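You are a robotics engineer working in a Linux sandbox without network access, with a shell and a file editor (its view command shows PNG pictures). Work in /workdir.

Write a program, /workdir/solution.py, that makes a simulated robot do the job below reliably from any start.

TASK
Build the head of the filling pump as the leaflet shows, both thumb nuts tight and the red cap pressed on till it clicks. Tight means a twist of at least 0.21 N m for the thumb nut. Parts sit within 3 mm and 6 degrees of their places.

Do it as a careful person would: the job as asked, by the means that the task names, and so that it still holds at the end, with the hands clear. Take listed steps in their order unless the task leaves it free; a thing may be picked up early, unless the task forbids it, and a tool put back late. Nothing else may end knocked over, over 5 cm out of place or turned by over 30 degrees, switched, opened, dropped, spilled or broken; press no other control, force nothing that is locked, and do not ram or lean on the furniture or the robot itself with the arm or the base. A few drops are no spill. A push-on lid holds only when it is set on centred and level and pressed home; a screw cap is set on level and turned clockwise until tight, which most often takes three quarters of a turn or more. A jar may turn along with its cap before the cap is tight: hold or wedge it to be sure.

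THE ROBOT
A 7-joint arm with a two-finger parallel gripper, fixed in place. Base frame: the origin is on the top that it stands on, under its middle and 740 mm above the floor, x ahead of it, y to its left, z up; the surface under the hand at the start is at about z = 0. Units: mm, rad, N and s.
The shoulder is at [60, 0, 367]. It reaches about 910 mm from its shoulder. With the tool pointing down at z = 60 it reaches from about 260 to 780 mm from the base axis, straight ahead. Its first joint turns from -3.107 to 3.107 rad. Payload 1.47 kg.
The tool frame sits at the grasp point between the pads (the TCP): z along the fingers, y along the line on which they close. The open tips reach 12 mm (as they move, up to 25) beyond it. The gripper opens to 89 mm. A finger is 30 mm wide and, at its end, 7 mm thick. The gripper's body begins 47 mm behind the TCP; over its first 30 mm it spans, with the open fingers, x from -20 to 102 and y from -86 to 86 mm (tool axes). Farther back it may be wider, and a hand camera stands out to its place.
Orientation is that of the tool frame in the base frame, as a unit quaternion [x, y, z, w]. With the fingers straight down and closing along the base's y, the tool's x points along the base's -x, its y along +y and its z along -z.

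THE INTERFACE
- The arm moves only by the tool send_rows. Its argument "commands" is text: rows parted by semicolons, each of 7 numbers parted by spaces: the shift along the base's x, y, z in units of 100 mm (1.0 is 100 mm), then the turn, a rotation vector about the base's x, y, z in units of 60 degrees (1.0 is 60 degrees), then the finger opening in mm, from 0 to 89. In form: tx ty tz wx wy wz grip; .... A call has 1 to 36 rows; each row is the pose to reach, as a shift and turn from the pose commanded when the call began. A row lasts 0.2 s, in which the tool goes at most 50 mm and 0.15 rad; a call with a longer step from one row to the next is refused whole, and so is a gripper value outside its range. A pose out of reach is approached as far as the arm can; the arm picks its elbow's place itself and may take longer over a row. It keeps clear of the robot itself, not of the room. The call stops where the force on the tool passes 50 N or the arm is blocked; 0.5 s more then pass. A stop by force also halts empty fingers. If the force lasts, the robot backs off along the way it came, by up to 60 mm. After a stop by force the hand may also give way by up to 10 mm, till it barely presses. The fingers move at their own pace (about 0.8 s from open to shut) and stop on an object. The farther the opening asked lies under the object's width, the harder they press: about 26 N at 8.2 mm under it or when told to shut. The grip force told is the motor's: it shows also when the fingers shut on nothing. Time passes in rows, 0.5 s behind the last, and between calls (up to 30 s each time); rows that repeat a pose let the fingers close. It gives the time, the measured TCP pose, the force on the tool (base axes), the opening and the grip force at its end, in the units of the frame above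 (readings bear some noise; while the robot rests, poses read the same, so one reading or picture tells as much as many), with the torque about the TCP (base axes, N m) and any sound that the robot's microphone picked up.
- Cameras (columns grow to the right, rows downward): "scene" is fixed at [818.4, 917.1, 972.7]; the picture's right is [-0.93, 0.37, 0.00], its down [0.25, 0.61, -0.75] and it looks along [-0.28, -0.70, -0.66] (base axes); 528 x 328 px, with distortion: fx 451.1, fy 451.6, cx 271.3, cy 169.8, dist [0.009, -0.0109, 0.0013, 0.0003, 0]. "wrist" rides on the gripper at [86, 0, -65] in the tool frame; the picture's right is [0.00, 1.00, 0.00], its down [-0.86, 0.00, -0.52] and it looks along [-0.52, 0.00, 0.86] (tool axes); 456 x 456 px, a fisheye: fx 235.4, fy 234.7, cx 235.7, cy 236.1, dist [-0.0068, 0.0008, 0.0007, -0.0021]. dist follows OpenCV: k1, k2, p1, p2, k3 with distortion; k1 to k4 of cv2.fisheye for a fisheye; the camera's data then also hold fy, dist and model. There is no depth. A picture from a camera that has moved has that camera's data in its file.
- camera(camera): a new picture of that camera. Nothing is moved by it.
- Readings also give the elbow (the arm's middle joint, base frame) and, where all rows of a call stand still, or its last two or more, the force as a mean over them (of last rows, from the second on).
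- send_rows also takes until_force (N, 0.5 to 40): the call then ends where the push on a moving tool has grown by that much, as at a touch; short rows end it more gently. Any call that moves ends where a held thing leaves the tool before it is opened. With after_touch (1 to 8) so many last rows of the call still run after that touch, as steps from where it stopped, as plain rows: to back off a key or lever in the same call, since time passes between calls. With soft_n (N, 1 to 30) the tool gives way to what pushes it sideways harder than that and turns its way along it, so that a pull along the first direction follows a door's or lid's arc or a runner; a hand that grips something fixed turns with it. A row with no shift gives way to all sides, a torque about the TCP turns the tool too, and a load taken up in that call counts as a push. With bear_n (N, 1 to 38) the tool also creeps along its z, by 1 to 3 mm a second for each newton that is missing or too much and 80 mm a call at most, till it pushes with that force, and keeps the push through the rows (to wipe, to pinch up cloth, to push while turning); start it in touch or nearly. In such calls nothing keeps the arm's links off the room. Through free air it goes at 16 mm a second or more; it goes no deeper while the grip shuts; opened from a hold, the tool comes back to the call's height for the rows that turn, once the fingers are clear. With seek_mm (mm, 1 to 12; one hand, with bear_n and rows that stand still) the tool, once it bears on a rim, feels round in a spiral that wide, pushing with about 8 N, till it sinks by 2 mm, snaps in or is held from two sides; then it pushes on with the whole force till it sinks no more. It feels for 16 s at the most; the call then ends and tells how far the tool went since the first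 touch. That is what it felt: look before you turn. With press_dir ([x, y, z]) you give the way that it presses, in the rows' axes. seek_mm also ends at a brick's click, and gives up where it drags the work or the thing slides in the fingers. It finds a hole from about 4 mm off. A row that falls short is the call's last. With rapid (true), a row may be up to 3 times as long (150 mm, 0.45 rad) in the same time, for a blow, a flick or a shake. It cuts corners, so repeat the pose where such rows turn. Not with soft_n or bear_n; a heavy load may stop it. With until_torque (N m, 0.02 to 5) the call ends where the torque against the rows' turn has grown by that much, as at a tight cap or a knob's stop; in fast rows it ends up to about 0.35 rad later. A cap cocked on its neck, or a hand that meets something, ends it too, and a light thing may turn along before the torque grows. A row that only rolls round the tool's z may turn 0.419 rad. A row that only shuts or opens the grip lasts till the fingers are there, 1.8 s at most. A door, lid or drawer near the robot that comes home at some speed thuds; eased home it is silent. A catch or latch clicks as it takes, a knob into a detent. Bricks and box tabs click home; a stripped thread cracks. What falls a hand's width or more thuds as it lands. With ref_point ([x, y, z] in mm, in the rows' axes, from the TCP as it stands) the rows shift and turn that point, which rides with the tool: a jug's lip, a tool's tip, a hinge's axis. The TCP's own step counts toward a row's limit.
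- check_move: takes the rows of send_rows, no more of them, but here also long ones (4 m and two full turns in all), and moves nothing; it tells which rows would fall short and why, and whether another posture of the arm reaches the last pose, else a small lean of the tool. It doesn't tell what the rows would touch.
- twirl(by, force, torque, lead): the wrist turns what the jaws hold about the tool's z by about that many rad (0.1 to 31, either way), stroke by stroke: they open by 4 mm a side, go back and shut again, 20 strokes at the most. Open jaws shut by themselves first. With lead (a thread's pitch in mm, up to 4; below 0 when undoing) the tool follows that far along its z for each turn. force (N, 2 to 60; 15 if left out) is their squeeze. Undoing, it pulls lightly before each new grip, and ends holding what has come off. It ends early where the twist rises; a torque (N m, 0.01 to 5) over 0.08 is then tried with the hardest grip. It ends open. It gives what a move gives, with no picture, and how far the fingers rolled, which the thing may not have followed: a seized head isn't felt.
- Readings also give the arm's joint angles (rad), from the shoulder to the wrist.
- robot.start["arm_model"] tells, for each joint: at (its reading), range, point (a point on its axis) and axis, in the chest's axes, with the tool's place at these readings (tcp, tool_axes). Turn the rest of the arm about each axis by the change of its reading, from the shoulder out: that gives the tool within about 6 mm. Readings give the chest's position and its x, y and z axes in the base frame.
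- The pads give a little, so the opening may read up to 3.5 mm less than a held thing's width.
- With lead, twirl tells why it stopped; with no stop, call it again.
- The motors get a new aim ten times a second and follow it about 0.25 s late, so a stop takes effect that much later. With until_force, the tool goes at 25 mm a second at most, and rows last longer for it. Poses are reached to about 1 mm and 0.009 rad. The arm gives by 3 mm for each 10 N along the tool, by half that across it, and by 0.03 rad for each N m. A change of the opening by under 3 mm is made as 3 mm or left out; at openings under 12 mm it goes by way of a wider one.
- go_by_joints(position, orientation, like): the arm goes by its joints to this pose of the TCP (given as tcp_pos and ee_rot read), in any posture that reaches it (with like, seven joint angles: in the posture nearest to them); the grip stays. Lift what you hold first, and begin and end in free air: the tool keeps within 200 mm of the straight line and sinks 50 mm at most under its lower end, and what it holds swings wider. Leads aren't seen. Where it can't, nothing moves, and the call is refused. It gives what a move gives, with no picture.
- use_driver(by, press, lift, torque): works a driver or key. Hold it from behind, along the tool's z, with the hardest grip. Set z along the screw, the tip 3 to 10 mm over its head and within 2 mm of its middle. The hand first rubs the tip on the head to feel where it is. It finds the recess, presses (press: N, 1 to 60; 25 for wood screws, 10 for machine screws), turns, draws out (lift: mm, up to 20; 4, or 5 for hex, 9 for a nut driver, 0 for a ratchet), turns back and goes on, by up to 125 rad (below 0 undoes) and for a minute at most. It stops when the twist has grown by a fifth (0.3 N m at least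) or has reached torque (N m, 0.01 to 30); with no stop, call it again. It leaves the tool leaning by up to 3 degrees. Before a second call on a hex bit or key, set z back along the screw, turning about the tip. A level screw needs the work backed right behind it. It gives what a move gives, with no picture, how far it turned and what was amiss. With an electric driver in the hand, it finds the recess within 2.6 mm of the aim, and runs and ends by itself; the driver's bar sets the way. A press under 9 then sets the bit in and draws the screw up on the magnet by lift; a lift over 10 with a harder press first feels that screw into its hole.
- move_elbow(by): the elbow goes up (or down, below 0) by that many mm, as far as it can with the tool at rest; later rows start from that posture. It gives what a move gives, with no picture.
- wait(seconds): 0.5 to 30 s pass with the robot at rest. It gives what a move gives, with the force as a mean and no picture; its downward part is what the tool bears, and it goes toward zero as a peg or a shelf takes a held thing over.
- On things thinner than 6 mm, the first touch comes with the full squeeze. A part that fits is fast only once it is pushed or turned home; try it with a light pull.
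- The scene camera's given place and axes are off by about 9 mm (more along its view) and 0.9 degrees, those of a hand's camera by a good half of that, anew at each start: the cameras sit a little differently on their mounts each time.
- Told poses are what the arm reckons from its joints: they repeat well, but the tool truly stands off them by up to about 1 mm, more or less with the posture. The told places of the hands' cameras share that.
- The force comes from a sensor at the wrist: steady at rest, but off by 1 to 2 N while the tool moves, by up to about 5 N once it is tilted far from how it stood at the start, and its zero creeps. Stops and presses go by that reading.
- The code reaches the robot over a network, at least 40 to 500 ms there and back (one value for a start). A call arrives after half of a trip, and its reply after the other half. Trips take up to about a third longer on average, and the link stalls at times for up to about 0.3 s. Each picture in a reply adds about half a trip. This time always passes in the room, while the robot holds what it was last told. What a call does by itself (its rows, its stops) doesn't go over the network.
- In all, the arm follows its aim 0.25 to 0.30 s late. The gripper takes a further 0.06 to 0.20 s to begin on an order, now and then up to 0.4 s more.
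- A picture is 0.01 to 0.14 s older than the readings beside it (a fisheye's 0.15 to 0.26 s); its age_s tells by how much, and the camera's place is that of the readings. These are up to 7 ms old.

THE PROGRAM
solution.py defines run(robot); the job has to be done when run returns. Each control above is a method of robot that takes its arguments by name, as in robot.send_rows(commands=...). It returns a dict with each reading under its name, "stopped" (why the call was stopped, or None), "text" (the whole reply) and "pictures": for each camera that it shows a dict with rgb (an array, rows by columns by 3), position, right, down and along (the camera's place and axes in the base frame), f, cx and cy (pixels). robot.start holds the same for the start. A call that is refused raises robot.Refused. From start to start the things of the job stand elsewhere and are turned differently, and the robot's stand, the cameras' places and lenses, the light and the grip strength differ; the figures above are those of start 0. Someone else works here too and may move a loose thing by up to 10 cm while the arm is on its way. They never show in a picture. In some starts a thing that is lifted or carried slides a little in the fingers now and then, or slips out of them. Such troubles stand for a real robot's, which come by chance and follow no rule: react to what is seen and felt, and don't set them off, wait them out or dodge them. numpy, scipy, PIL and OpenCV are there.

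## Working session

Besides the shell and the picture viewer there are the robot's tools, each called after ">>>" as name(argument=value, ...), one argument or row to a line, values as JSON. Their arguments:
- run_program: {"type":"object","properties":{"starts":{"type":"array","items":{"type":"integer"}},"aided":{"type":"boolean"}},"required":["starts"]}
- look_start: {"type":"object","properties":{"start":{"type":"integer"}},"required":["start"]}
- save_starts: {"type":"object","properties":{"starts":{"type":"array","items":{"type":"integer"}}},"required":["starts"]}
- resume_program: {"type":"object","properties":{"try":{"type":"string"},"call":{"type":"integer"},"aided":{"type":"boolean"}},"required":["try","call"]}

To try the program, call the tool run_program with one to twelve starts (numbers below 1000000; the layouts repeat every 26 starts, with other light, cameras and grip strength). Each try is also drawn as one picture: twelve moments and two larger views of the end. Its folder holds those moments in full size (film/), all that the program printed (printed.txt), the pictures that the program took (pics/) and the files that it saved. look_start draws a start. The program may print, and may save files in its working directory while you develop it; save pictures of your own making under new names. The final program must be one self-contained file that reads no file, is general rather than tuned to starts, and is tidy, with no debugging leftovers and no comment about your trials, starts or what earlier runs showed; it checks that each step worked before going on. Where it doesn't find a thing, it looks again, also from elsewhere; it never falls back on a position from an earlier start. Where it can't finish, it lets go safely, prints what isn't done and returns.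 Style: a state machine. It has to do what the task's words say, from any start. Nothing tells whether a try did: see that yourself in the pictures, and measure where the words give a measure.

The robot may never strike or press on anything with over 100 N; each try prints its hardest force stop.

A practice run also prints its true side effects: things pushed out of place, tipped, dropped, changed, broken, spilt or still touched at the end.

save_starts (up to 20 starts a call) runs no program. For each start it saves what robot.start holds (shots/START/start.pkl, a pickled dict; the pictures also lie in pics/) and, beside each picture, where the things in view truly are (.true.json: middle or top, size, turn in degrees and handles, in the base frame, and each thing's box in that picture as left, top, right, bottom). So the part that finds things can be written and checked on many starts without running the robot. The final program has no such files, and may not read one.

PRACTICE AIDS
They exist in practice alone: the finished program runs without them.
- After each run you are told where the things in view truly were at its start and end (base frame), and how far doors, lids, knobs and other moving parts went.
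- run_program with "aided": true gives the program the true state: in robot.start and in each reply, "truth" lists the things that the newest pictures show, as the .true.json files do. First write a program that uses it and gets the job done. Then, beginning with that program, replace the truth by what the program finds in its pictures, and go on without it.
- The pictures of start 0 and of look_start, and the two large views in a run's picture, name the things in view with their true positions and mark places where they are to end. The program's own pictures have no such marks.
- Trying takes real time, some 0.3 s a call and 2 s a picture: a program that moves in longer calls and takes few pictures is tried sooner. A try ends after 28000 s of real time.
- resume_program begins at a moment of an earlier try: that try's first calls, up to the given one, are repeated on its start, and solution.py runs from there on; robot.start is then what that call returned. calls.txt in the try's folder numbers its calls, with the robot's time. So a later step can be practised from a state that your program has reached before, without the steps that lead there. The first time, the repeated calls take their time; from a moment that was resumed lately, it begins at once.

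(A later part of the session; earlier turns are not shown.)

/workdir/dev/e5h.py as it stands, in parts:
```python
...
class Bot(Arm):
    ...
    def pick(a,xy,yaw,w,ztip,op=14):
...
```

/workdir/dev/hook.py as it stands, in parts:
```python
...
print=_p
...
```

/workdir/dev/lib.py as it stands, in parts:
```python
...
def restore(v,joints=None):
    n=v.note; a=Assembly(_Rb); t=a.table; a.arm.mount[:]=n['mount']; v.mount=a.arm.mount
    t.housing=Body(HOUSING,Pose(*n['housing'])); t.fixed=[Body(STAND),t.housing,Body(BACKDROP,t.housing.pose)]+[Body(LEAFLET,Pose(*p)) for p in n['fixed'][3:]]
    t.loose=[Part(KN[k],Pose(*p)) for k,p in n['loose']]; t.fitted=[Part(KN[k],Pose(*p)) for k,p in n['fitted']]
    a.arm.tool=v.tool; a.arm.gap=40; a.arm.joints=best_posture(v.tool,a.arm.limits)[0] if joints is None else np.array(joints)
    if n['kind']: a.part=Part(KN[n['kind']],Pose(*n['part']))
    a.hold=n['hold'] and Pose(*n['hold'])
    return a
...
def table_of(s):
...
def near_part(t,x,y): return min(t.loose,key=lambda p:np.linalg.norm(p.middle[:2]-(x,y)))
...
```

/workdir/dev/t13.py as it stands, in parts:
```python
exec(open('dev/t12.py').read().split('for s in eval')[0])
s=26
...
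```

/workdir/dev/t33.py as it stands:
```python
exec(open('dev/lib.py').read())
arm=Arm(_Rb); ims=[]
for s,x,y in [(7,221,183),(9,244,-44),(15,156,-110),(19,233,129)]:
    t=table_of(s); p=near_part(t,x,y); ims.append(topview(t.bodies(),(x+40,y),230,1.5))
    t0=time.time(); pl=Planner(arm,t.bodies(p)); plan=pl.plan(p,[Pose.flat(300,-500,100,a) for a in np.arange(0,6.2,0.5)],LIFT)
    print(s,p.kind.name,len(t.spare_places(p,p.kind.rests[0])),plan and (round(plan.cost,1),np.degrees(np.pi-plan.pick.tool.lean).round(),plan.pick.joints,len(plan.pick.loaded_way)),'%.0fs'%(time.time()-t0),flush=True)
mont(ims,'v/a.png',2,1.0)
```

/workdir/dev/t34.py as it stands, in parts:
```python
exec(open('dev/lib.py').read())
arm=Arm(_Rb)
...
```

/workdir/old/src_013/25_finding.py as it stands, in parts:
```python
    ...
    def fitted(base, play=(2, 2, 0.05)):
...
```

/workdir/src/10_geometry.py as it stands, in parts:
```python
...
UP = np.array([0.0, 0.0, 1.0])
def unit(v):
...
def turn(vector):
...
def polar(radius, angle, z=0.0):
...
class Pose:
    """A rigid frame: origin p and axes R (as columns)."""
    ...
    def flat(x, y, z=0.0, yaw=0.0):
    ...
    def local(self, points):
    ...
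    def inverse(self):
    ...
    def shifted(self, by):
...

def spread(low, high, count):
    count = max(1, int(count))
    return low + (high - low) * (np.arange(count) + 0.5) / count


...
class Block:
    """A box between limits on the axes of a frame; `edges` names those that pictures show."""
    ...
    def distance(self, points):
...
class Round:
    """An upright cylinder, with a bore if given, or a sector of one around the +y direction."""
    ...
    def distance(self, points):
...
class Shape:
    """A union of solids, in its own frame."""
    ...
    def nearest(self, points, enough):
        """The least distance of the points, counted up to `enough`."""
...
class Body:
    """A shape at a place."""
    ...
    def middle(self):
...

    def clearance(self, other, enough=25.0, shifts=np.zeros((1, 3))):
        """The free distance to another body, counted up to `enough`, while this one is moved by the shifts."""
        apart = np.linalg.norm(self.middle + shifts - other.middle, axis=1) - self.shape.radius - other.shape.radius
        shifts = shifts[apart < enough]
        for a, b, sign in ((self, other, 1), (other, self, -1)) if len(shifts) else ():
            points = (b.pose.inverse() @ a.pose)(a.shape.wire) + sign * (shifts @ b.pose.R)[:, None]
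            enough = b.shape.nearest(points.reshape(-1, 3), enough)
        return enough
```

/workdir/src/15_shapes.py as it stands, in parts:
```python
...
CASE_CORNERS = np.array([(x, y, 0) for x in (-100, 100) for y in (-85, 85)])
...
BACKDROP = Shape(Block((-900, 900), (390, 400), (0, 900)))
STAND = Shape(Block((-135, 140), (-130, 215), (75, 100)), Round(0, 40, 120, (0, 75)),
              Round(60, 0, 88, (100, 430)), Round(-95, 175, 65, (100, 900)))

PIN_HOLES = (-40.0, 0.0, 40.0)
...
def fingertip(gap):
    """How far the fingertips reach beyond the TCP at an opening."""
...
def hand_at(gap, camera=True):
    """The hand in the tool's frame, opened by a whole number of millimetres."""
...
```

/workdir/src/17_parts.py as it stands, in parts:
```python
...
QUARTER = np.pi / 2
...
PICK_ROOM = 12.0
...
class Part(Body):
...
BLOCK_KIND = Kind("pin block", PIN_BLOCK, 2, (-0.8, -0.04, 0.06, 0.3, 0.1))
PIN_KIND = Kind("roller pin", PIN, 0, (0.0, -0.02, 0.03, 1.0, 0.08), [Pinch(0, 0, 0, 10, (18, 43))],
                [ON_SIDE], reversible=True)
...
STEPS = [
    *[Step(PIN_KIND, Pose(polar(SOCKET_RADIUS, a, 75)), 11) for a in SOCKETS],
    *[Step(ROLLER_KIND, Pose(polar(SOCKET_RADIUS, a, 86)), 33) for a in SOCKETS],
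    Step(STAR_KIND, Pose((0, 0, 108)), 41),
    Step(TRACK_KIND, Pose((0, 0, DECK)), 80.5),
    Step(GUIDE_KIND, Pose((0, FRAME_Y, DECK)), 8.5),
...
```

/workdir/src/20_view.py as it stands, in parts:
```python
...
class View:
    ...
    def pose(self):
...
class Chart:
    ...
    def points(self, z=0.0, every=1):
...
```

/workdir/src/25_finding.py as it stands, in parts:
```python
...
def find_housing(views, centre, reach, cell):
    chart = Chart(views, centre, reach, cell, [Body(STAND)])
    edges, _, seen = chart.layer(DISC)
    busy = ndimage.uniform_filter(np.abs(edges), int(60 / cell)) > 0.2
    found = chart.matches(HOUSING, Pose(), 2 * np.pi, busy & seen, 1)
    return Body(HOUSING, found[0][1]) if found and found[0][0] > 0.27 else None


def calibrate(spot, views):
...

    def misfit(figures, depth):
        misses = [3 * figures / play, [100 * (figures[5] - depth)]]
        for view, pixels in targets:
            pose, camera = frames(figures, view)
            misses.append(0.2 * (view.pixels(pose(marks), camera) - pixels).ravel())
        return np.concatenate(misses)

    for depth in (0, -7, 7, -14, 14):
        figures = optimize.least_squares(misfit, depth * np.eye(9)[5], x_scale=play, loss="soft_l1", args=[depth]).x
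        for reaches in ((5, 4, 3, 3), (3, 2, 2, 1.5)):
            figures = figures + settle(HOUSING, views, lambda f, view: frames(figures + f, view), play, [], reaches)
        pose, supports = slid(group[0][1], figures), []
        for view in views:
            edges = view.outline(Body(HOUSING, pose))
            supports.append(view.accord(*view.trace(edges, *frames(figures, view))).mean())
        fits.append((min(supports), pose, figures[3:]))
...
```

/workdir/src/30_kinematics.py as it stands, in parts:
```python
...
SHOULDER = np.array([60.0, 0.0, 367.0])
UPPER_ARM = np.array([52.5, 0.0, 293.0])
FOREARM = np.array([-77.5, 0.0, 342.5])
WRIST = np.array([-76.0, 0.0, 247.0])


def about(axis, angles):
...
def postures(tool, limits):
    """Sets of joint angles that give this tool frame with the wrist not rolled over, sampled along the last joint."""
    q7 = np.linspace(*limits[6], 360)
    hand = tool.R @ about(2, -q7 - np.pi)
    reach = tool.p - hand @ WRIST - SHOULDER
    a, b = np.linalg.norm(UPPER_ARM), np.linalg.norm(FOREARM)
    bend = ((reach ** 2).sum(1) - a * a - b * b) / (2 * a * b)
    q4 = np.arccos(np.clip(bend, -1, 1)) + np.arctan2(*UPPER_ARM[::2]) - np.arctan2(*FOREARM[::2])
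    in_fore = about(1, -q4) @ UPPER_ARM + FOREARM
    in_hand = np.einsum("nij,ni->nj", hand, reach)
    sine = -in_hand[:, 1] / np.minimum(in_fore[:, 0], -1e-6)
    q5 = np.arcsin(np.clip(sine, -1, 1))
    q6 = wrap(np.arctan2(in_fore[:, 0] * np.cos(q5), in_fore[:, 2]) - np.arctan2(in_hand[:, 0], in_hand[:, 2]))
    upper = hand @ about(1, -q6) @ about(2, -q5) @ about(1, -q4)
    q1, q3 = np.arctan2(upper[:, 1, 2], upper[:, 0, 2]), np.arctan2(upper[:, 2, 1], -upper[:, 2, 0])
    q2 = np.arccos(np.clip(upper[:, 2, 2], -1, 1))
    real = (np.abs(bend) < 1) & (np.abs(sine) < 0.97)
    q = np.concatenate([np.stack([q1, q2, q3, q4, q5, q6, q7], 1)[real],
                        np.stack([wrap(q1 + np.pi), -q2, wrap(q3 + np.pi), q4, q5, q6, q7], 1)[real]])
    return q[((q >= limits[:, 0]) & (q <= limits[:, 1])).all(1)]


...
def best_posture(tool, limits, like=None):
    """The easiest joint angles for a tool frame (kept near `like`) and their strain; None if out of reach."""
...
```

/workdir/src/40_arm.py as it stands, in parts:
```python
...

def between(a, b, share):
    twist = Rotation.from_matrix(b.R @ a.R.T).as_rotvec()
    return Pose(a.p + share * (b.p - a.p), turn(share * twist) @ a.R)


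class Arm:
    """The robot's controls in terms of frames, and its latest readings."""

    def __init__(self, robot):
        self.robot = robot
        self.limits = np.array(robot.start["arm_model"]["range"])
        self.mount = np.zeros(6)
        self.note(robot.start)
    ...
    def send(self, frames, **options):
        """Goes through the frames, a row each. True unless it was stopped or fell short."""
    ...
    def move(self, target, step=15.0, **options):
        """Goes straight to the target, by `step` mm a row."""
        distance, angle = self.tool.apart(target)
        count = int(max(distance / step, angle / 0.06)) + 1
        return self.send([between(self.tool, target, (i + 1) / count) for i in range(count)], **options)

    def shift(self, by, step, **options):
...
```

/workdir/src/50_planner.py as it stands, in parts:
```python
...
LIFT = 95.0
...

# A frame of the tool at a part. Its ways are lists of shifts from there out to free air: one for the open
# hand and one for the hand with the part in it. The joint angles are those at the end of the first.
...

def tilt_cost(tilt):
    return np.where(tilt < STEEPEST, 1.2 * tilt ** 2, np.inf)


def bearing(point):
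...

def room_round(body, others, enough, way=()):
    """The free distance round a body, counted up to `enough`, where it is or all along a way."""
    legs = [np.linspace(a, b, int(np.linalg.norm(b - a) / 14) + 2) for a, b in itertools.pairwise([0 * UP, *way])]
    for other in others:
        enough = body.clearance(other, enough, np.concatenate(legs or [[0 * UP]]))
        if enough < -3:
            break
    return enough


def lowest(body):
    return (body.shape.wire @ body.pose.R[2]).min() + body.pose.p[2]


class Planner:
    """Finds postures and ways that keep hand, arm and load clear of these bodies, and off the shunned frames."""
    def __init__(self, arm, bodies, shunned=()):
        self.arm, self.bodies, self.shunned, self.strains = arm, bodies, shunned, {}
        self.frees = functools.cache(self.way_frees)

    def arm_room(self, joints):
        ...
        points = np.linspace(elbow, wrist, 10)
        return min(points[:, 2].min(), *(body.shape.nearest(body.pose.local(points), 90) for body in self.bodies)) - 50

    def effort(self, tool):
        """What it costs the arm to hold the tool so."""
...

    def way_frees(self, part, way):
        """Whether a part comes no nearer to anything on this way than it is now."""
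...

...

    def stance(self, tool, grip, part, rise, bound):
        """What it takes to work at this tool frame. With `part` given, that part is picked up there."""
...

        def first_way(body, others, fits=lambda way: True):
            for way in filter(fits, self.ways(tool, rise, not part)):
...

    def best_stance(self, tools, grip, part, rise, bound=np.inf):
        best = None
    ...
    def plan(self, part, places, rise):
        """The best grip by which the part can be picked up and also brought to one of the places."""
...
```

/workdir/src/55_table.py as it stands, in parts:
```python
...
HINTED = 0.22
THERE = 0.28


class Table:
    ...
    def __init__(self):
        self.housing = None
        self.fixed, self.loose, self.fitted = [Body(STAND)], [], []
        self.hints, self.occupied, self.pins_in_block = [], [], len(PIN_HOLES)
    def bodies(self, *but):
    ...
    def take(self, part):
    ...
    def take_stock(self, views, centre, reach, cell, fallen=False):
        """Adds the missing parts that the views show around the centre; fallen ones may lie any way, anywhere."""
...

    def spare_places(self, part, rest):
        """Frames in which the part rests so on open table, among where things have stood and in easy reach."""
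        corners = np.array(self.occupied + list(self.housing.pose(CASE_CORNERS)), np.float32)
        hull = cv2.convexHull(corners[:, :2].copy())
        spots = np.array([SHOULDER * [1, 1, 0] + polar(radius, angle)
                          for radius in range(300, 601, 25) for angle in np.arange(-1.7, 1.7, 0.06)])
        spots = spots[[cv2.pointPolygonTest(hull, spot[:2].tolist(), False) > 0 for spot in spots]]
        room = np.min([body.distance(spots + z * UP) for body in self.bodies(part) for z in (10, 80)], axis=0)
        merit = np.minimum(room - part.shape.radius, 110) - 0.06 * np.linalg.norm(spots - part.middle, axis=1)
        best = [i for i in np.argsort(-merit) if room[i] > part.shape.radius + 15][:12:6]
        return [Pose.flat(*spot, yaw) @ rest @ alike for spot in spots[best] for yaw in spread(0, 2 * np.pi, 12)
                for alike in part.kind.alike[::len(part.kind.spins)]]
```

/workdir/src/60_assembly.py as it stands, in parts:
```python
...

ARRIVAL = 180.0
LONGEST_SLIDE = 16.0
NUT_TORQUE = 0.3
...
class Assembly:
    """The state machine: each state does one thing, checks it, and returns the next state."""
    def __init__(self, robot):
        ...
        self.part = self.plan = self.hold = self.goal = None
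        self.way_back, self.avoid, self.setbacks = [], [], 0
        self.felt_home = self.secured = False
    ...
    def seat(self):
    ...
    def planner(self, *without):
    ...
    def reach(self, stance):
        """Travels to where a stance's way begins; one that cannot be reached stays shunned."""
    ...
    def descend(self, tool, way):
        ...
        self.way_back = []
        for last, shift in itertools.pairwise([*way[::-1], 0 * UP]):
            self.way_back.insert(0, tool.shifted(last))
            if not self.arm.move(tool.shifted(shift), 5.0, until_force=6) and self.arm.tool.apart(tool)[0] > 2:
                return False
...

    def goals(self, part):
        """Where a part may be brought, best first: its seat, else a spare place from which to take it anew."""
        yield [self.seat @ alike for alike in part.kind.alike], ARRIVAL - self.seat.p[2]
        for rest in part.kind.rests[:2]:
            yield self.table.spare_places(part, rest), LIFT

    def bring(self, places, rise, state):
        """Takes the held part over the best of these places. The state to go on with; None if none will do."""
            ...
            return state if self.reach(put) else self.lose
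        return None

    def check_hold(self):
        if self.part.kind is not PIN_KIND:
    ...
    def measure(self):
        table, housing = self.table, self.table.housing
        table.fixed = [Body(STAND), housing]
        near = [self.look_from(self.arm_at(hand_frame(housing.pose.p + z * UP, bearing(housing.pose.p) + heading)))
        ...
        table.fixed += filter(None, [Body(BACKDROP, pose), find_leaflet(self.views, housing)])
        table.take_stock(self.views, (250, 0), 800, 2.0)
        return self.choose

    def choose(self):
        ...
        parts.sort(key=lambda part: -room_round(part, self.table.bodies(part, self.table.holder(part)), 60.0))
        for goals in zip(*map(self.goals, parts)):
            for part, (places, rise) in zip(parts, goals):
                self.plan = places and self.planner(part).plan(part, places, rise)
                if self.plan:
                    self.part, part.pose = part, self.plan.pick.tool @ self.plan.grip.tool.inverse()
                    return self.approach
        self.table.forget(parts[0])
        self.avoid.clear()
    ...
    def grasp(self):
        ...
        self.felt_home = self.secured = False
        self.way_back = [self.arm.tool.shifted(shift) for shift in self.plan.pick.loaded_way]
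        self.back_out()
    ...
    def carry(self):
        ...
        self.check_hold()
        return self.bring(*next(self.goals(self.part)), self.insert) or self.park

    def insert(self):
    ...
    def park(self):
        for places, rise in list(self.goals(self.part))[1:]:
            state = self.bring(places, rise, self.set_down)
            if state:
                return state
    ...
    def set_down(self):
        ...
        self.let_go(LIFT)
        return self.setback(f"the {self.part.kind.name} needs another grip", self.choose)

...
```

```bash
cd /workdir && grep -h "probe" runs/015_start42/trace.txt | cut -c10-330 | head -60; grep -h REFUSED runs/015*/trace.txt | cut -c1-260 | head
```

```text
probe -45 160 180 0 [-0.65 -1.29 -0.16 3.14 -0.16 1.29 0.08] rooms [18 18 18 18 16 4 -2 -2 -2 -14 -16] ik +++++.........++++++++ | would fall short: row 7, 8, 9, 10, 11, 12, 13, 14, 15, 16, 17, 18, 19, 20, 21, 22 (row 7: joint 2, 4 at its end (1 is at the shoulder); short by 7.0 mm and 0.0 rad; no clear posture reaches 
probe -45 160 90 0 [-0.63 -1.30 -0.19 3.14 -0.19 1.30 1.67] rooms [8 8 8 8 8 3 -3 -3 -12 -15 -15] ik +++++.........++++++++ | would fall short: row 7, 8, 9, 10, 11, 12, 13, 14, 15, 16, 17, 18, 19, 20, 21, 22 (row 7: joint 2, 4 at its end (1 is at the shoulder); short by 6.0 mm and 0.0 rad; no clear posture reaches the l
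probe -45 160 45 0 travel no clear way room 11
probe -45 160 0 0 travel the arm stopped on its way  room -38
probe -45 160 180 -0.5 no ik
probe -45 160 90 0.5 [-1.52 -0.92 0.16 3.03 0.50 1.40 0.68] rooms [9 9 9 9 9 3 -3 -11 -12 -17 -19] ik ++++++++++++++++++++++ | would fall short: row 8, 9, 10, 11, 12, 13, 14, 15, 16, 17, 18, 19, 20, 21, 22 (row 8: the arm would meet the robot's body; short by 9.0 mm and 0.0 rad; no clear posture reaches the last pose fr
probe -45 160 0 0.4 no ik
probe -45 200 180 0 [-0.78 -0.98 -0.00 3.05 -0.01 1.06 -0.05] rooms [58 58 58 53 42 38 37 35 25 21 4] ik ++++++++++++++++++++++ | every row is in reach
probe -45 200 90 0 [-0.83 -0.98 0.05 3.05 0.05 1.06 1.48] rooms [48 48 48 48 36 26 24 12 2 -2 -2] ik ++++++++++++++++++++++ | every row is in reach
probe -45 200 45 0 [-0.84 -0.98 0.07 3.05 0.06 1.06 2.25] rooms [48 48 48 48 47 44 44 39 22 2 -6] ik ++++++++++++++++++++++ | every row is in reach
probe -45 200 0 0 [-0.86 -0.98 0.09 3.05 0.09 1.07 3.02] rooms [2 2 2 2 2 2 2 2 2 2 -15] ik ++++++++++++++++++++++ | would fall short: row 8, 9, 10, 11, 12, 13, 14, 15, 16, 17, 18, 19, 20, 21, 22 (row 8: the arm would meet the robot's body; short by 9.0 mm and 0.0 rad; no clear posture reaches the last pose from here; i
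probe -45 200 180 -0.5 no ik
probe -45 200 90 0.5 [-0.64 -0.88 -0.70 2.97 -0.05 1.10 1.25] rooms [49 49 49 49 37 29 14 -0 -10 -14 -14] ik ++++++++++++++++++++++ | would fall short: row 17, 18, 19, 20, 21, 22 (row 17: the arm would meet the robot's body; short by 10.0 mm and 0.0 rad; no clear posture reaches the last pose from here; it does with the
probe -45 200 0 0.4 no ik
probe 0 160 180 0 [0.01 -1.29 -0.01 3.15 -0.01 1.28 -0.04] rooms [18 18 18 18 18 18 18 18 18 18 17] ik +++++.........++++++++ | would fall short: row 7, 8, 9, 10, 11, 12, 13, 14, 15, 16, 17, 18, 19, 20, 21, 22 (row 7: joint 2, 4 at its end (1 is at the shoulder); short by 6.0 mm and 0.0 rad; another posture of the arm r
probe 0 160 90 0 [-0.06 -1.29 0.08 3.15 0.08 1.28 1.46] rooms [8 8 8 8 8 8 8 8 8 7 7] ik +++++.........++++++++ | would fall short: row 7, 8, 9, 10, 11, 12, 13, 14, 15, 16, 17, 18, 19, 20, 21, 22 (row 7: joint 2, 4 at its end (1 is at the shoulder); short by 6.0 mm and 0.0 rad; another posture of the arm reaches the las
probe 0 160 45 0 [-0.11 -1.29 0.13 3.14 0.13 1.29 2.20] rooms [11 11 11 11 11 11 11 11 11 2 -10] ik +++++.........++++++++ | would fall short: row 6, 7, 8, 9, 10, 11, 12, 13, 14, 15, 16, 17, 18, 19, 20, 21, 22 (row 6: joint 4, 7 at its end (1 is at the shoulder); short by 11.0 mm and 0.0 rad; no clear posture reaches th
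probe 0 160 0 0 travel the arm stopped on its way  room -38
probe 0 160 180 -0.5 no ik
probe 0 160 90 0.5 [-0.75 -0.91 0.17 3.02 0.51 1.40 0.67] rooms [9 9 9 9 9 9 9 9 9 9 9] ik ++++++++++++++++++++++ | every row is in reach
probe 0 160 0 0.4 no ik
probe 0 200 180 0 [0.00 -0.97 -0.01 3.05 -0.01 1.06 -0.05] rooms [58 58 58 58 58 58 58 58 58 58 57] ik ++++++++++++++++++++++ | every row is in reach
probe 0 200 90 0 [-0.05 -0.98 0.06 3.05 0.06 1.06 1.48] rooms [48 48 48 48 48 48 48 48 47 47 47] ik ++++++++++++++++++++++ | every row is in reach
probe 0 200 45 0 [-0.08 -0.98 0.10 3.05 0.09 1.07 2.23] rooms [48 48 48 48 48 48 48 48 34 25 25] ik ++++++++++++++++++++++ | every row is in reach
probe 0 200 0 0 [-0.39 -1.04 0.44 3.03 0.42 1.14 2.76] rooms [2 2 2 2 2 2 2 2 2 2 1] ik ++++++++++++++++++++++ | would fall short: row 8, 9, 10, 11, 12, 13, 14, 15, 16, 17, 18, 19, 20, 21, 22 (row 8: the arm would meet the robot's body; short by 9.0 mm and 0.0 rad; another posture of the arm reaches the last pose)
probe 0 200 180 -0.5 no ik
probe 0 200 90 0.5 [-0.51 -0.70 0.04 2.94 0.48 1.22 0.79] rooms [49 49 49 49 49 49 49 49 49 49 49] ik ++++++++++++++++++++++ | every row is in reach
probe 0 200 0 0.4 no ik
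probe -90 160 180 0 [-1.54 -1.29 -0.02 3.15 -0.03 1.28 -0.02] rooms [18 18 18 18 18 13 12 12 5 -2 -2] ik +++++.........++++++++ | would fall short: row 1, 2, 3, 4, 5, 6, 7, 8, 9, 10, 11, 12, 13, 14, 15, 16, 17, 18, 19, 20, 21, 22 (row 1: the arm would meet the robot's body; short by 4.0 mm and 0.0 rad; no clear posture 
probe -90 160 90 0 [-1.61 -1.29 0.06 3.15 0.06 1.28 1.48] rooms [8 8 8 8 8 2 -5 -5 -12 -15 -12] ik +++++.........++++++++ | would fall short: row 2, 3, 4, 5, 6, 7, 8, 9, 10, 11, 12, 13, 14, 15, 16, 17, 18, 19, 20, 21, 22 (row 2: the arm would meet the robot's body; short by 9.0 mm and 0.0 rad; no clear posture reaches t
probe -90 160 45 0 [-1.66 -1.29 0.11 3.14 0.11 1.28 2.22] rooms [11 11 11 11 11 -0 -6 -6 -12 -15 -15] ik +++++.........++++++++ | would fall short: row 2, 3, 4, 5, 6, 7, 8, 9, 10, 11, 12, 13, 14, 15, 16, 17, 18, 19, 20, 21, 22 (row 2: the arm would meet the robot's body; short by 9.0 mm and 0.0 rad; no clear posture rea
probe -90 160 0 0 travel the arm stopped on its way  room -38
probe -90 160 180 -0.5 no ik
probe -90 160 90 0.5 [-2.29 -0.91 0.14 3.03 0.50 1.39 0.68] rooms [9 9 9 9 9 0 -5 -11 -12 -17 -23] ik ++++++++++++++++++++++ | would fall short: row 12, 13, 14, 15, 16, 17, 18, 19, 20, 21, 22 (row 12: the arm would meet the robot's body; short by 10.0 mm and 0.0 rad; no clear posture reaches the last pose from here)
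probe -90 160 0 0.4 no ik
probe -90 200 180 0 [-1.77 -1.00 0.24 3.05 0.23 1.09 -0.23] rooms [58 58 58 58 56 53 52 46 39 25 8] ik ++++++++++++++++++++++ | would fall short: row 8, 9, 10, 11, 12, 13, 14, 15, 16, 17, 18, 19, 20, 21, 22 (row 8: the arm would meet the robot's body; short by 9.0 mm and 0.0 rad; another posture of the arm reaches the l
probe -90 200 90 0 [-1.60 -0.98 0.03 3.05 0.04 1.06 1.49] rooms [48 48 48 48 44 36 28 13 2 -3 -3] ik ++++++++++++++++++++++ | would fall short: row 8, 9, 10, 11, 12, 13, 14, 15, 16, 17, 18, 19, 20, 21, 22 (row 8: the arm would meet the robot's body; short by 9.0 mm and 0.0 rad; another posture of the arm reaches the las
probe -90 200 45 0 [-1.63 -0.98 0.07 3.05 0.07 1.06 2.25] rooms [48 48 48 48 43 35 30 18 7 2 -17] ik ++++++++++++++++++++++ | would fall short: row 8, 9, 10, 11, 12, 13, 14, 15, 16, 17, 18, 19, 20, 21, 22 (row 8: the arm would meet the robot's body; short by 9.0 mm and 0.0 rad; no clear posture reaches the last pose fro
probe -90 200 0 0 [-1.93 -1.03 0.42 3.04 0.40 1.13 2.78] rooms [2 2 2 2 2 2 2 2 2 2 -10] ik ++++++++++++++++++++++ | would fall short: row 8, 9, 10, 11, 12, 13, 14, 15, 16, 17, 18, 19, 20, 21, 22 (row 8: the arm would meet the robot's body; short by 8.0 mm and 0.0 rad; no clear posture reaches the last pose from here; i
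probe -90 200 180 -0.5 no ik
probe -90 200 90 0.5 [-2.04 -0.71 0.00 2.95 0.46 1.20 0.81] rooms [49 49 49 49 42 36 22 10 -1 -1 -1] ik ++++++++++++++++++++++ | every row is in reach
probe -90 200 0 0.4 no ik
 22   67   REFUSED go_by_joints it found no way there; nothing moved from [0.03 -0.85 -0.04 2.90 -0.03 1.09 -1.18] to [-0.78 -1.29 -0.01 3.14 -0.01 1.28 -0.04]
 25   83   REFUSED go_by_joints it found no way there; nothing moved from [-0.64 -1.29 -0.19 3.14 -0.18 1.30 0.10] to [-0.83 -1.29 0.06 3.14 0.06 1.28 1.47]
 32  108   REFUSED go_by_joints it found no way there; nothing moved from [-1.33 -0.76 0.57 2.80 0.29 1.08 2.85] to [-1.12 -1.34 0.39 3.13 0.39 1.35 2.77]
 44  141   REFUSED go_by_joints it found no way there; nothing moved from [-0.84 -0.97 0.07 3.05 0.06 1.06 2.26] to [-1.16 -1.04 0.43 3.04 0.41 1.14 2.77]
 47  152   REFUSED go_by_joints it found no way there; nothing moved from [-0.86 -0.98 0.08 3.05 0.08 1.07 3.03] to [-1.30 -0.70 0.05 2.94 0.49 1.22 0.79]
 57  190   REFUSED go_by_joints it found no way there; nothing moved from [-0.14 -0.67 0.18 2.83 0.21 0.97 2.52] to [-0.33 -1.34 0.39 3.13 0.39 1.35 2.77]
 78  248   REFUSED go_by_joints it found no way there; nothing moved from [-1.80 -0.65 0.26 2.83 0.18 0.97 2.55] to [-1.90 -1.34 0.39 3.13 0.39 1.35 2.77]
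 84  268   REFUSED go_by_joints it found no way there; nothing moved from [-2.29 -0.91 0.14 3.03 0.50 1.39 0.69] to [-1.56 -0.98 -0.01 3.05 -0.01 1.07 -0.04]
 85  225   REFUSED go_by_joints it found no way there; nothing moved from [-0.33 -0.63 -0.04 2.81 -0.02 0.96 -2.33] to [-0.78 -1.29 -0.01 3.14 -0.01 1.28 -0.04]
 89  250   REFUSED go_by_joints it found no way there; nothing moved from [-0.07 -1.56 -0.74 3.08 -0.75 1.61 0.62] to [-0.83 -1.29 0.06 3.14 0.06 1.28 1.47]
```

```bash
cd /workdir && export OMP_NUM_THREADS=1 && python - <<'EOF'
import re
s=open('src/15_shapes.py').read()
s=s.replace('''STAND = Shape(Block((-135, 140), (-130, 215), (75, 100)), Round(0, 40, 120, (0, 75)),
              Round(60, 0, 88, (100, 430)), Round(-95, 175, 65, (100, 900)))
''','''STAND = Shape(Block((-135, 140), (-130, 215), (75, 100)), Round(0, 40, 120, (0, 75)), Round(-95, 175, 65, (100, 900)))
COLUMN = Shape(Round(60, 0, 88, (100, 430)))
ROBOT = [Body(STAND), Body(COLUMN)]
''')
open('src/15_shapes.py','w').write(s)
s=open('src/25_finding.py').read()
s=s.replace("[Body(STAND)]","ROBOT").replace("for depth in (0, -7, 7, -14, 14):","for depth in range(-21, 22, 7):")
open('src/25_finding.py','w').write(s)
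s=open('src/55_table.py').read()
s=s.replace("[Body(STAND)], [], []","list(ROBOT), [], []")
open('src/55_table.py','w').write(s)
s=open('src/60_assembly.py').read()
s=s.replace("[Body(STAND), housing]","[*ROBOT, housing]")
open('src/60_assembly.py','w').write(s)
s=open('src/50_planner.py').read()
s=s.replace('''        return min(points[:, 2].min(), *(body.shape.nearest(body.pose.local(points), 90) for body in self.bodies)) - 50
''','''        return min(points[:, 2].min(), *(body.shape.nearest(body.pose.local(points), 90)
                                         for body in self.bodies if body.shape is not COLUMN)) - 50
''')
open('src/50_planner.py','w').write(s)
s=open('dev/lib.py').read()
s=s.replace("[Body(STAND),","[*ROBOT,").replace("Pose(*p)) for p in n['fixed'][3:]]","Pose(*p)) for p in n['fixed'][3:][-1:]]")
open('dev/lib.py','w').write(s)
s=open('dev/t12.py').read()
s=s.replace("[Body(STAND),","[*ROBOT,")
open('dev/t12.py','w').write(s)
EOF
timeout 250 python dev/t33.py; timeout 100 python dev/t34.py 15 156 -110 | head -30
```

```text
7 thumb nut 24 (np.float64(1.5), np.float64(0.0), array([ 0.53, -0.3 ,  0.44,  3.05,  0.35,  0.39,  0.11]), 1) 1s
9 thumb nut 24 None 5s
15 curved track 0 (np.float64(2.8), np.float64(20.0), array([-0.36, -0.73, -0.15,  3.16, -0.53,  0.93, -0.79]), 3) 1s
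19 tube guide 24 (np.float64(0.8), np.float64(10.0), array([ 0.59, -0.35,  0.02,  2.97,  0.08,  0.69,  0.18]), 1) 1s
8 8
room 2.8 tilt 20 cam 17 [-0.33 -0.1  -0.94] [ 14.39 -46.84  42.13] [-1.09  0.03  0.27  3.03 -0.95  0.4  -0.18] 1.1 40
room 2.8 tilt 20 cam -163 [-0.33 -0.1  -0.94] [ 14.39 -46.84  42.13] [ 1.07  0.53 -1.18  3.03  0.98  0.41  1.71] 1.8 40
room 2.1 tilt 20 cam 40 [-0.26 -0.22 -0.94] [ 31.5  -37.54  42.13] [-1.17  0.02  0.45  3.05 -1.23  0.38 -0.2 ] 1.4 40
room 2.1 tilt 20 cam -140 [-0.26 -0.22 -0.94] [ 31.5  -37.54  42.13] [ 1.25  0.54 -1.09  3.06  1.16  0.33  1.4 ] 2.1 40
room -0.7 tilt 20 cam 63 [-0.16 -0.3  -0.94] [ 43.63 -22.31  42.13] [ 1.19  0.4  -0.82  3.11  1.3   0.06 -2.03] 2.5 40
room -0.7 tilt 20 cam -117 [-0.16 -0.3  -0.94] [ 43.63 -22.31  42.13] [ 1.2   0.41 -0.82  3.11  1.32  0.07  1.1 ] 2.4 40
room -1.4 tilt 20 cam 63 [-0.16 -0.3  -0.94] [ 43.63 -22.31  37.63] [ 0.96  0.38 -0.62  3.09  1.32 -0.02 -2.07] 2.2 40
room -1.4 tilt 20 cam -117 [-0.16 -0.3  -0.94] [ 43.63 -22.31  37.63] [ 0.96  0.38 -0.62  3.09  1.31 -0.02  1.08] 2.1 40
```

```bash
cd /workdir && export OMP_NUM_THREADS=1 && cat >> dev/t34.py <<'EOF'
EOF
cat > dev/t35.py <<'EOF'
exec(open('dev/lib.py').read())
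arm=Arm(_Rb)
t=table_of(9); p=near_part(t,244,-44); pl=Planner(arm,t.bodies(p))
for g in p.kind.grips:
    for a in p.kind.alike:
        tool=p.pose@a@g.tool; tilt=np.pi-tool.lean
        if tilt>0.3: continue
        hand=Body(hand_at(round(g.width+PICK_ROOM)),tool)
        if room_round(hand,pl.bodies,12.)<1.5: continue
        q,e=best_posture(tool,arm.limits); print('aside',tool((0,0,24))-p.pose.p,q,'way room %.1f'%room_round(hand,pl.bodies+[p],5.,[LIFT*UP]))
        for z in range(0,200,20):
            q2=best_posture(tool.shifted(z*UP),arm.limits,q)[0]; print('     ',z,q2,q2 is not None and round(pl.arm_room(q2))); q=q2 if q2 is not None else q
        sys.exit()
EOF
timeout 250 python dev/t35.py; python -c "
exec(open('dev/lib.py').read()); print(Arm(_Rb).limits)"
```

```text
aside [-0.13  0.03  7.34] [-1.4   1.36  0.97  3.05  0.83 -1.37 -1.18] way room 2.5
      0 [-1.4   1.36  0.97  3.05  0.83 -1.37 -1.18] 40
      20 [-1.45  1.35  1.1   3.08  0.94 -1.38 -1.22] 40
      40 [-1.5   1.35  1.23  3.1   1.07 -1.39 -1.25] 40
      60 [-1.54  1.36  1.37  3.11  1.21 -1.4  -1.28] 40
      80 [-1.58  1.51  1.48  3.11  1.31 -1.55 -1.35] 40
      100 None False
      120 None False
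      140 None False
      160 None False
      180 None False
[[-3.05  3.05]
 [-2.02  2.06]
 [-3.05  3.05]
 [-0.05  3.16]
 [-3.05  3.05]
 [-1.66  3.11]
 [-3.05  3.05]]
```

```bash
cd /workdir && export OMP_NUM_THREADS=1 && cp -r src old/src_016 && python - <<'EOF'
def sub(f,a,b,n=1):
    s=open(f).read(); assert s.count(a)>=1,(f,a); open(f,'w').write(s.replace(a,b))
sub('src/10_geometry.py','''    def clearance(self, other, enough=25.0, shifts=np.zeros((1, 3))):
        """The free distance to another body, counted up to `enough`, while this one is moved by the shifts."""
        apart = np.linalg.norm(self.middle + shifts - other.middle, axis=1) - self.shape.radius - other.shape.radius
        shifts = shifts[apart < enough]
        for a, b, sign in ((self, other, 1), (other, self, -1)) if len(shifts) else ():
            points = (b.pose.inverse() @ a.pose)(a.shape.wire) + sign * (shifts @ b.pose.R)[:, None]
            enough = b.shape.nearest(points.reshape(-1, 3), enough)
        return enough
''','''    def clearance(self, other, enough):
        """The free distance to another body, counted up to `enough`."""
        if np.linalg.norm(self.middle - other.middle) < self.shape.radius + other.shape.radius + enough:
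            for a, b in ((self, other), (other, self)):
                enough = b.shape.nearest((b.pose.inverse() @ a.pose)(a.shape.wire), enough)
        return enough
''')
sub('src/10_geometry.py','''def spread(low, high, count):''','''def between(a, b, share):
    twist = Rotation.from_matrix(b.R @ a.R.T).as_rotvec()
    return Pose(a.p + share * (b.p - a.p), turn(share * twist) @ a.R)


def strides(start, end, length, angle=0.06):
    """The frames that lead from start to end in steps of at most this length and angle."""
    count = int(np.max(np.divide(start.apart(end), (length, angle)))) + 1
    return [between(start, end, (i + 1) / count) for i in range(count)]


def spread(low, high, count):''')
sub('src/40_arm.py','''def between(a, b, share):
    twist = Rotation.from_matrix(b.R @ a.R.T).as_rotvec()
    return Pose(a.p + share * (b.p - a.p), turn(share * twist) @ a.R)


''','')
sub('src/40_arm.py','''        distance, angle = self.tool.apart(target)
        count = int(max(distance / step, angle / 0.06)) + 1
        return self.send([between(self.tool, target, (i + 1) / count) for i in range(count)], **options)
''','''        return self.send(strides(self.tool, target, step), **options)
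''')
sub('src/30_kinematics.py','''    """Sets of joint angles that give this tool frame with the wrist not rolled over, sampled along the last joint."""''',
'''    """Sets of joint angles that give this tool frame, with the elbow on top and the wrist not rolled over."""''')
sub('src/30_kinematics.py','''    real = (np.abs(bend) < 1) & (np.abs(sine) < 0.97)
''','''    elbow, sideways = upper @ UPPER_ARM, unit(np.cross(UP, reach))
    on_top = (np.abs((elbow * sideways).sum(1)) < ELBOW_SWING) & ((np.cross(elbow, reach) * sideways).sum(1) > 0)
    real = (np.abs(bend) < 1) & (np.abs(sine) < 0.97) & on_top
''')
sub('src/30_kinematics.py','''WRIST = np.array([-76.0, 0.0, 247.0])
''','''WRIST = np.array([-76.0, 0.0, 247.0])
ELBOW_SWING = 110.0
''')
s=open('src/50_planner.py').read()
a=s.index('# A frame of the tool at a part.'); b=s.index('def tilt_cost')
s=s[:a]+'''# A frame of the tool at a part. Its ways are lists of frames, in the tool's, from there out to free air: one
# for the open hand and one for the hand with the part in it. The joint angles are those at the end of the first.
Stance = collections.namedtuple("Stance", "cost tool open_way loaded_way joints")
Plan = collections.namedtuple("Plan", "cost grip pick")


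'''+s[b:]
a=s.index('def room_round'); b=s.index('def lowest')
s=s[:a]+'''def room_round(body, others, enough):
    """The free distance round a body, counted up to `enough`."""
    for other in others:
        enough = body.clearance(other, enough)
        if enough < -3:
            break
    return enough


def ways_out(tool, rise, straight):
    """Ways from a tool frame to free air, as lists of frames, the plainest first."""
    top, outward = rise * UP, bearing(tool.p)
    yield [tool.shifted(top)]
    if not straight:
        for lean in (0.15, 0.3):
            leaning = Pose(tool.p, turn(polar(lean, outward + QUARTER)) @ tool.R)
            yield [tool.shifted(0.15 * top), leaning.shifted(0.65 * top), leaning.shifted(top)]
        for back in (-40 * tool.R[:, 2], -90 * tool.R[:, 2]):
            yield [tool.shifted(back), tool.shifted(back * [1, 1, 0] + top)]
        for length, angle in itertools.product((15, 40, 90), outward + np.radians([0, 45, -45, 90, -90, 135, -135, 180])):
            yield [tool.shifted(shift) for shift in (4 * UP, polar(length, angle, 4), polar(length, angle, rise))]


'''+s[b:]
a=s.index('    def way_frees'); b=s.index('    def stance')
s=s[:a]+'''    def way_out(self, tool, joints, loads, rise, straight):
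        """The first way on which the arm can keep each load that far from those bodies, and its last posture."""
        for way in ways_out(tool, rise, straight):
            frames = [frame for a, b in itertools.pairwise([tool, *way]) for frame in strides(a, b, 14, 0.1)]
            end = joints
            for frame in frames:
                if any(room_round(Body(shape, frame @ hold), others, 2.0) < room for shape, hold, others, room in loads):
                    break
                last, (end, _) = end, best_posture(frame, self.arm.limits, end)
                if end is None or np.abs(end - last)[3:].max() > 0.4 or self.arm_room(end) < 0:
                    break
            else:
                if room_round(Body(loads[0][0], way[-1]), self.bodies, 9.0) > 8:
                    return [tool.inverse() @ frame for frame in way], end
        return None, None

'''+s[b:]
a=s.index('        def first_way'); b=s.index('    def best_stance')
s=s[:a]+'''        way, end = self.way_out(tool, joints, [(hand.shape, Pose(), self.bodies + [part] * bool(part), 1.2)], rise, not part)
        loaded = way
        if way and part:
            others = [body for body in self.bodies if part.clearance(body, 0.0) > -4]
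            load = (part.shape, grip.tool.inverse(), others, room_round(part, others, 2.0) - 0.5)
            loaded, _ = self.way_out(tool, joints, [(closed.shape, Pose(), self.bodies, 1.2), load], rise, False)
        return loaded and Stance(cost + 0.1 * (len(way) + len(loaded) - 2), tool, way, loaded, end)

'''+s[b:]
s=s.replace("            return None\n\n        way, end","            return None\n        way, end")
s=s.replace("        self.frees = functools.cache(self.way_frees)\n","")
s=s.replace("load = (part.shape, grip.tool.inverse(), others","load = (part.shape, tool.inverse() @ part.pose, others")
open('src/50_planner.py','w').write(s)
sub('src/60_assembly.py','''        for last, shift in itertools.pairwise([*way[::-1], 0 * UP]):
            self.way_back.insert(0, tool.shifted(last))
            if not self.arm.move(tool.shifted(shift), 5.0, until_force=6) and self.arm.tool.apart(tool)[0] > 2:''',
'''        for last, frame in itertools.pairwise([*way[::-1], Pose()]):
            self.way_back.insert(0, tool @ last)
            if not self.arm.move(tool @ frame, 5.0, until_force=6) and self.arm.tool.apart(tool)[0] > 2:''')
sub('src/60_assembly.py','[self.arm.tool.shifted(shift) for shift in self.plan.pick.loaded_way]','[self.arm.tool @ frame for frame in self.plan.pick.loaded_way]')
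EOF
timeout 250 python dev/t33.py
```

```text
7 thumb nut 24 (np.float64(1.4), np.float64(10.0), array([ 0.3 , -0.21,  0.53,  2.91,  0.43,  0.57, -2.71]), 1) 1s
9 thumb nut 24 (np.float64(4.6), np.float64(0.0), array([ 0.13, -0.53, -0.58,  3.11, -0.47,  0.7 , -0.23]), 3) 4s
15 curved track 0 (np.float64(2.7), np.float64(20.0), array([-0.23, -0.74, -0.32,  3.15, -0.66,  0.98, -0.71]), 3) 1s
19 tube guide 24 (np.float64(0.8), np.float64(10.0), array([ 0.59, -0.35,  0.02,  2.97,  0.08,  0.69,  0.18]), 1) 5s
```

```bash
cd /workdir && export OMP_NUM_THREADS=1 && python - <<'EOF'
def sub(f,a,b,n=1):
    s=open(f).read(); assert s.count(a)>=1,(f,a); open(f,'w').write(s.replace(a,b))
s=open('src/55_table.py').read()
a=s.index('    def spare_places')
s=s[:a]+'''    def spare_places(self, part, rest):
        """Frames in which the part rests so on open table, among where things have stood and in easy reach."""
        corners = np.array([0 * UP, *self.occupied, *self.housing.pose(CASE_CORNERS)], np.float32)
        hull, others, radius = cv2.convexHull(corners[:, :2].copy()), self.bodies(part), part.shape.radius
        spots = np.concatenate([SHOULDER * [1, 1, 0] + polar(r, np.arange(-1.7, 1.7, 0.06)) for r in range(300, 601, 25)])
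        spots = spots[[cv2.pointPolygonTest(hull, spot[:2].tolist(), True) > radius / 3 for spot in spots]]
        room = np.min([body.distance(spots + z * UP) for body in others for z in (10, 80)], axis=0)
        merit = np.minimum(room - radius, 110) - 0.06 * np.linalg.norm(spots - part.middle, axis=1)
        frames = [Pose.flat(*spot, yaw) @ rest @ alike for spot in spots[np.argsort(-merit)[:12:6]]
                  for yaw in spread(0, 2 * np.pi, 12) for alike in part.kind.alike[::len(part.kind.spins)]]
        return [frame for frame in frames if room_round(Body(part.shape, frame), others, 13.0) > 12]

    def seats(self, step):
        """The frames that a step's part may have in its seat, and how high over them it arrives."""
        return [self.housing.pose @ step.seat @ alike for alike in step.kind.alike], ARRIVAL - step.seat.p[2]

    def when_needed(self, part):
        """The step for which the part is last needed, and the other bodies that will be there by then."""
        index = max(i for i, step in enumerate(STEPS) if step.kind is part.kind)
        built = [Part(step.kind, self.housing.pose @ step.seat) for step in STEPS[:index]]
        return STEPS[index], self.fixed + built + [other for other in self.loose
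                                                   if other.kind not in [step.kind for step in STEPS[:index + 1]]]
'''
s=s.replace("THERE = 0.28\n","THERE = 0.28\nARRIVAL = 180.0\n")
open('src/55_table.py','w').write(s)
f='src/60_assembly.py'
sub(f,"ARRIVAL = 180.0\n","")
sub(f,'''    def goals(self, part):
        """Where a part may be brought, best first: its seat, else a spare place from which to take it anew."""
        yield [self.seat @ alike for alike in part.kind.alike], ARRIVAL - self.seat.p[2]
        for rest in part.kind.rests[:2]:
            yield self.table.spare_places(part, rest), LIFT
''','''    def hemmed_in(self, part):
        """Whether a part lies so near the pump that it could not be taken once the parts before it are fitted."""
        if part.kind in (BLOCK_KIND, PIN_KIND) or part.clearance(self.table.housing, 90.0) >= 90:
            return False
        step, bodies = self.table.when_needed(part)
        return not Planner(self.arm, bodies).plan(part, *self.table.seats(step))

    def errands(self, parts):
        """What to move, where to and from how high, best first: a part to its seat, else to where it can be taken
        anew, else what lies next to it out of the way. Parts that would get hemmed in go before all of these."""
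        table = self.table
        while self.urgent:
            part = self.urgent.pop()
            if part in table.loose:
                yield part, table.spare_places(part, part.kind.rests[0]), LIFT
        for part in parts:
            yield part, *table.seats(self.step)
        for rest, part in itertools.product(self.step.kind.rests[:2], parts):
            yield part, table.spare_places(part, rest), LIFT
        for part in sorted(table.loose, key=lambda other: other.clearance(parts[0], 90.0)):
            if part.kind not in (BLOCK_KIND, self.step.kind) and part.clearance(parts[0], 90.0) < 90:
                yield part, table.spare_places(part, part.kind.rests[0]), LIFT
''')
sub(f,'''        self.way_back, self.avoid, self.setbacks = [], [], 0''','''        self.way_back, self.avoid, self.urgent, self.setbacks = [], [], [], 0''')
sub(f,'''        table.take_stock(self.views, (250, 0), 800, 2.0)
''','''        table.take_stock(self.views, (250, 0), 800, 2.0)
        self.urgent = list(filter(self.hemmed_in, table.loose))
''')
sub(f,'''        for goals in zip(*map(self.goals, parts)):
            for part, (places, rise) in zip(parts, goals):
                self.plan = places and self.planner(part).plan(part, places, rise)
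                if self.plan:
                    self.part, part.pose = part, self.plan.pick.tool @ self.plan.grip.tool.inverse()
                    return self.approach
''','''        for part, places, rise in self.errands(parts):
            self.plan = places and self.planner(part).plan(part, places, rise)
            if self.plan:
                self.part, part.pose = part, self.plan.pick.tool @ self.plan.grip.tool.inverse()
                return self.approach
''')
sub(f,'''        return self.bring(*next(self.goals(self.part)), self.insert) or self.park''',
'''        return self.part.kind is self.step.kind and self.bring(*self.table.seats(self.step), self.insert) or self.park''')
sub(f,'''        for places, rise in list(self.goals(self.part))[1:]:
            state = self.bring(places, rise, self.set_down)
''','''        for rest in self.part.kind.rests[:2]:
            state = self.bring(self.table.spare_places(self.part, rest), LIFT, self.set_down)
''')
sub(f,'''f"the {self.part.kind.name} needs another grip"''','''f"the {self.part.kind.name} had to be set aside"''')
EOF
cat > dev/t12.py <<'EOF'
exec(open('dev/lib.py').read())
for s in eval(sys.argv[1]):
    a=Assembly(_Rb); a.table=t=table_of(s); t0=time.time()
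    a.urgent=list(filter(a.hemmed_in,t.loose)); line='urgent %s %.0fs'%([p.kind.name for p in a.urgent],time.time()-t0)
    for n in range(20):
        if len(t.fitted)==13: break
        t0=time.time(); st=a.choose(); dt=time.time()-t0
        if st!=a.approach: line+='\n   %s NONE %.0fs'%(a.step.kind.name,dt); t.fitted.append(Part(a.step.kind,a.seat)); continue
        p=a.part; plan=a.plan; g=plan.grip; k=plan.pick; tilt=np.degrees(np.pi-k.tool.lean); t.take(p); at=p.middle[:2].round()
        put=p.kind is a.step.kind and a.planner().put(g,*t.seats(a.step))
        if put: p.pose=a.seat; t.fitted.append(p); to=''
        else:
            put=a.planner().put(g,t.spare_places(p,p.kind.rests[0]),LIFT); p.pose=put.tool@g.tool.inverse(); t.loose.append(p); to='-> %s'%p.middle[:2].round()
        if to or plan.cost>2.2 or tilt>15 or dt>8 or len(k.open_way)+len(k.loaded_way)>2:
            line+='\n   %s %s %s c%.1f t%d x%.0f z%.0f ways %d %d %.0fs q %s'%(p.kind.name,at,to,plan.cost,tilt,g.tool.local((0,0,10))[0],g.tool((0,0,fingertip(g.width)))[2],len(k.open_way),len(k.loaded_way),dt,k.joints)
    print(s,line,flush=True)
EOF
(timeout 570 python dev/t12.py "range(0,13)" > /tmp/a.txt 2>&1 &  timeout 570 python dev/t12.py "range(13,26)" > /tmp/b.txt 2>&1; wait); cat /tmp/a.txt /tmp/b.txt
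```

```text
0 urgent [] 9s
1 urgent [] 7s
   rotor star [837.  78.]  c2.7 t20 x-12 z15 ways 1 1 1s q [ 0.1   1.12  0.01  0.98 -0.08  0.69  0.18]
   thumb nut [168. -98.]  c3.4 t19 x-4 z9 ways 1 1 5s q [ 2.22  0.58 -2.42  3.15  0.26  0.77  2.32]
   thumb nut [  16. -230.]  c1.6 t0 x-6 z4 ways 1 1 15s q [-1.65 -0.28 -0.15  3.06 -0.11  0.37  0.14]
2 urgent [] 9s
   thumb nut [ 362. -213.]  c2.3 t9 x-10 z7 ways 1 1 3s q [-0.75  0.17  0.06  2.48  0.22  0.61  0.69]
3 urgent [] 6s
   roller [535. 682.]  c2.8 t39 x-9 z14 ways 1 1 4s q [ 0.94  1.2   0.04  1.05  0.16  0.2  -0.25]
   tube guide [460. 728.]  c2.7 t39 x-14 z28 ways 1 1 2s q [ 1.13  1.18 -0.11  1.06 -0.28  0.24  0.5 ]
   thumb nut [ 205. -138.]  c1.9 t10 x-5 z7 ways 1 1 29s q [ 1.95  0.53 -2.31  3.12  0.47  0.54  1.74]
4 urgent [] 13s
5 urgent [] 14s
   rotor star [759. 329.]  c2.7 t20 x-12 z15 ways 1 1 1s q [ 0.48  1.11 -0.02  1.   -0.2   0.73  0.57]
   curved track [ 206. -141.]  c1.7 t0 x0 z37 ways 1 3 7s q [ 1.85  0.62 -2.5   3.07  0.59  0.68  1.76]
6 urgent [] 6s
   roller pin [325. 307.]  c1.2 t9 x-8 z23 ways 1 1 10s q [ 0.74  0.08  0.12  2.63  0.09  0.26 -0.28]
   tube guide [117. 290.]  c1.6 t9 x-3 z26 ways 1 1 9s q [ 0.7  -0.08  0.65  2.72  0.23  0.64 -2.8 ]
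7 urgent [] 16s
8 urgent [] 2s
9 urgent ['thumb nut'] 8s
   thumb nut [244. -44.] -> [266. 283.] c4.6 t0 x12 z10 ways 3 3 5s q [ 0.13 -0.53 -0.58  3.11 -0.47  0.7  -0.23]
   roller [214. 149.]  c1.7 t9 x-1 z7 ways 1 1 44s q [ 0.78 -0.26 -0.01  2.98 -0.01  0.6  -0.01]
10 urgent [] 9s
11 urgent [] 10s
13 urgent [] 26s
   roller pin [304.  81.]  c1.2 t9 x11 z23 ways 1 1 11s q [ 0.5  -0.23 -0.2   2.86 -0.06  0.68  0.09]
   roller [248.  55.]  c1.5 t10 x-9 z7 ways 1 1 21s q [ 2.91  0.51 -2.31  3.09  0.49  0.63  2.17]
14 urgent [] 5s
   thumb nut [154. -89.]  c3.0 t29 x9 z12 ways 2 2 4s q [-0.69 -0.23  0.31  2.97 -0.15  0.89 -0.26]
15 urgent [] 4s
   curved track [ 156. -110.]  c3.8 t20 x11 z42 ways 1 3 1s q [-0.23 -0.74 -0.32  3.15 -0.66  0.98 -0.71]
16 urgent [] 9s
   roller [170. 150.]  c2.6 t9 x-5 z7 ways 1 1 4s q [-1.79  0.55  2.35  3.13 -0.48  0.63 -2.05]
17 urgent [] 6s
18 urgent [] 6s
19 urgent [] 22s
   roller [255. -26.]  c1.4 t10 x-9 z7 ways 1 1 90s q [-2.79  0.52  2.32  3.1  -0.47  0.61 -2.05]
   tube guide [233. 129.]  c1.5 t9 x-3 z26 ways 1 1 15s q [-2.19  0.59  2.4   3.15 -0.44  0.5  -1.23]
20 urgent [] 6s
   tube guide [424. 180.]  c3.4 t19 x0 z24 ways 1 1 4s q [ 1.03  0.22 -0.42  2.43 -0.46  0.6   2.1 ]
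21 urgent [] 34s
   rotor star [523. -73.]  c2.6 t0 x12 z10 ways 1 1 3s q [-0.11  0.33 -0.03  2.26  0.02  0.55  0.64]
   curved track [ 136. -161.]  c2.0 t9 x5 z40 ways 1 3 3s q [-1.16 -0.55  0.    3.06  0.18  0.76  0.66]
   thumb nut [223.  34.]  c2.2 t9 x-6 z7 ways 1 1 31s q [ 0.3  -0.47  0.    3.14 -0.14  0.63 -0.37]
```

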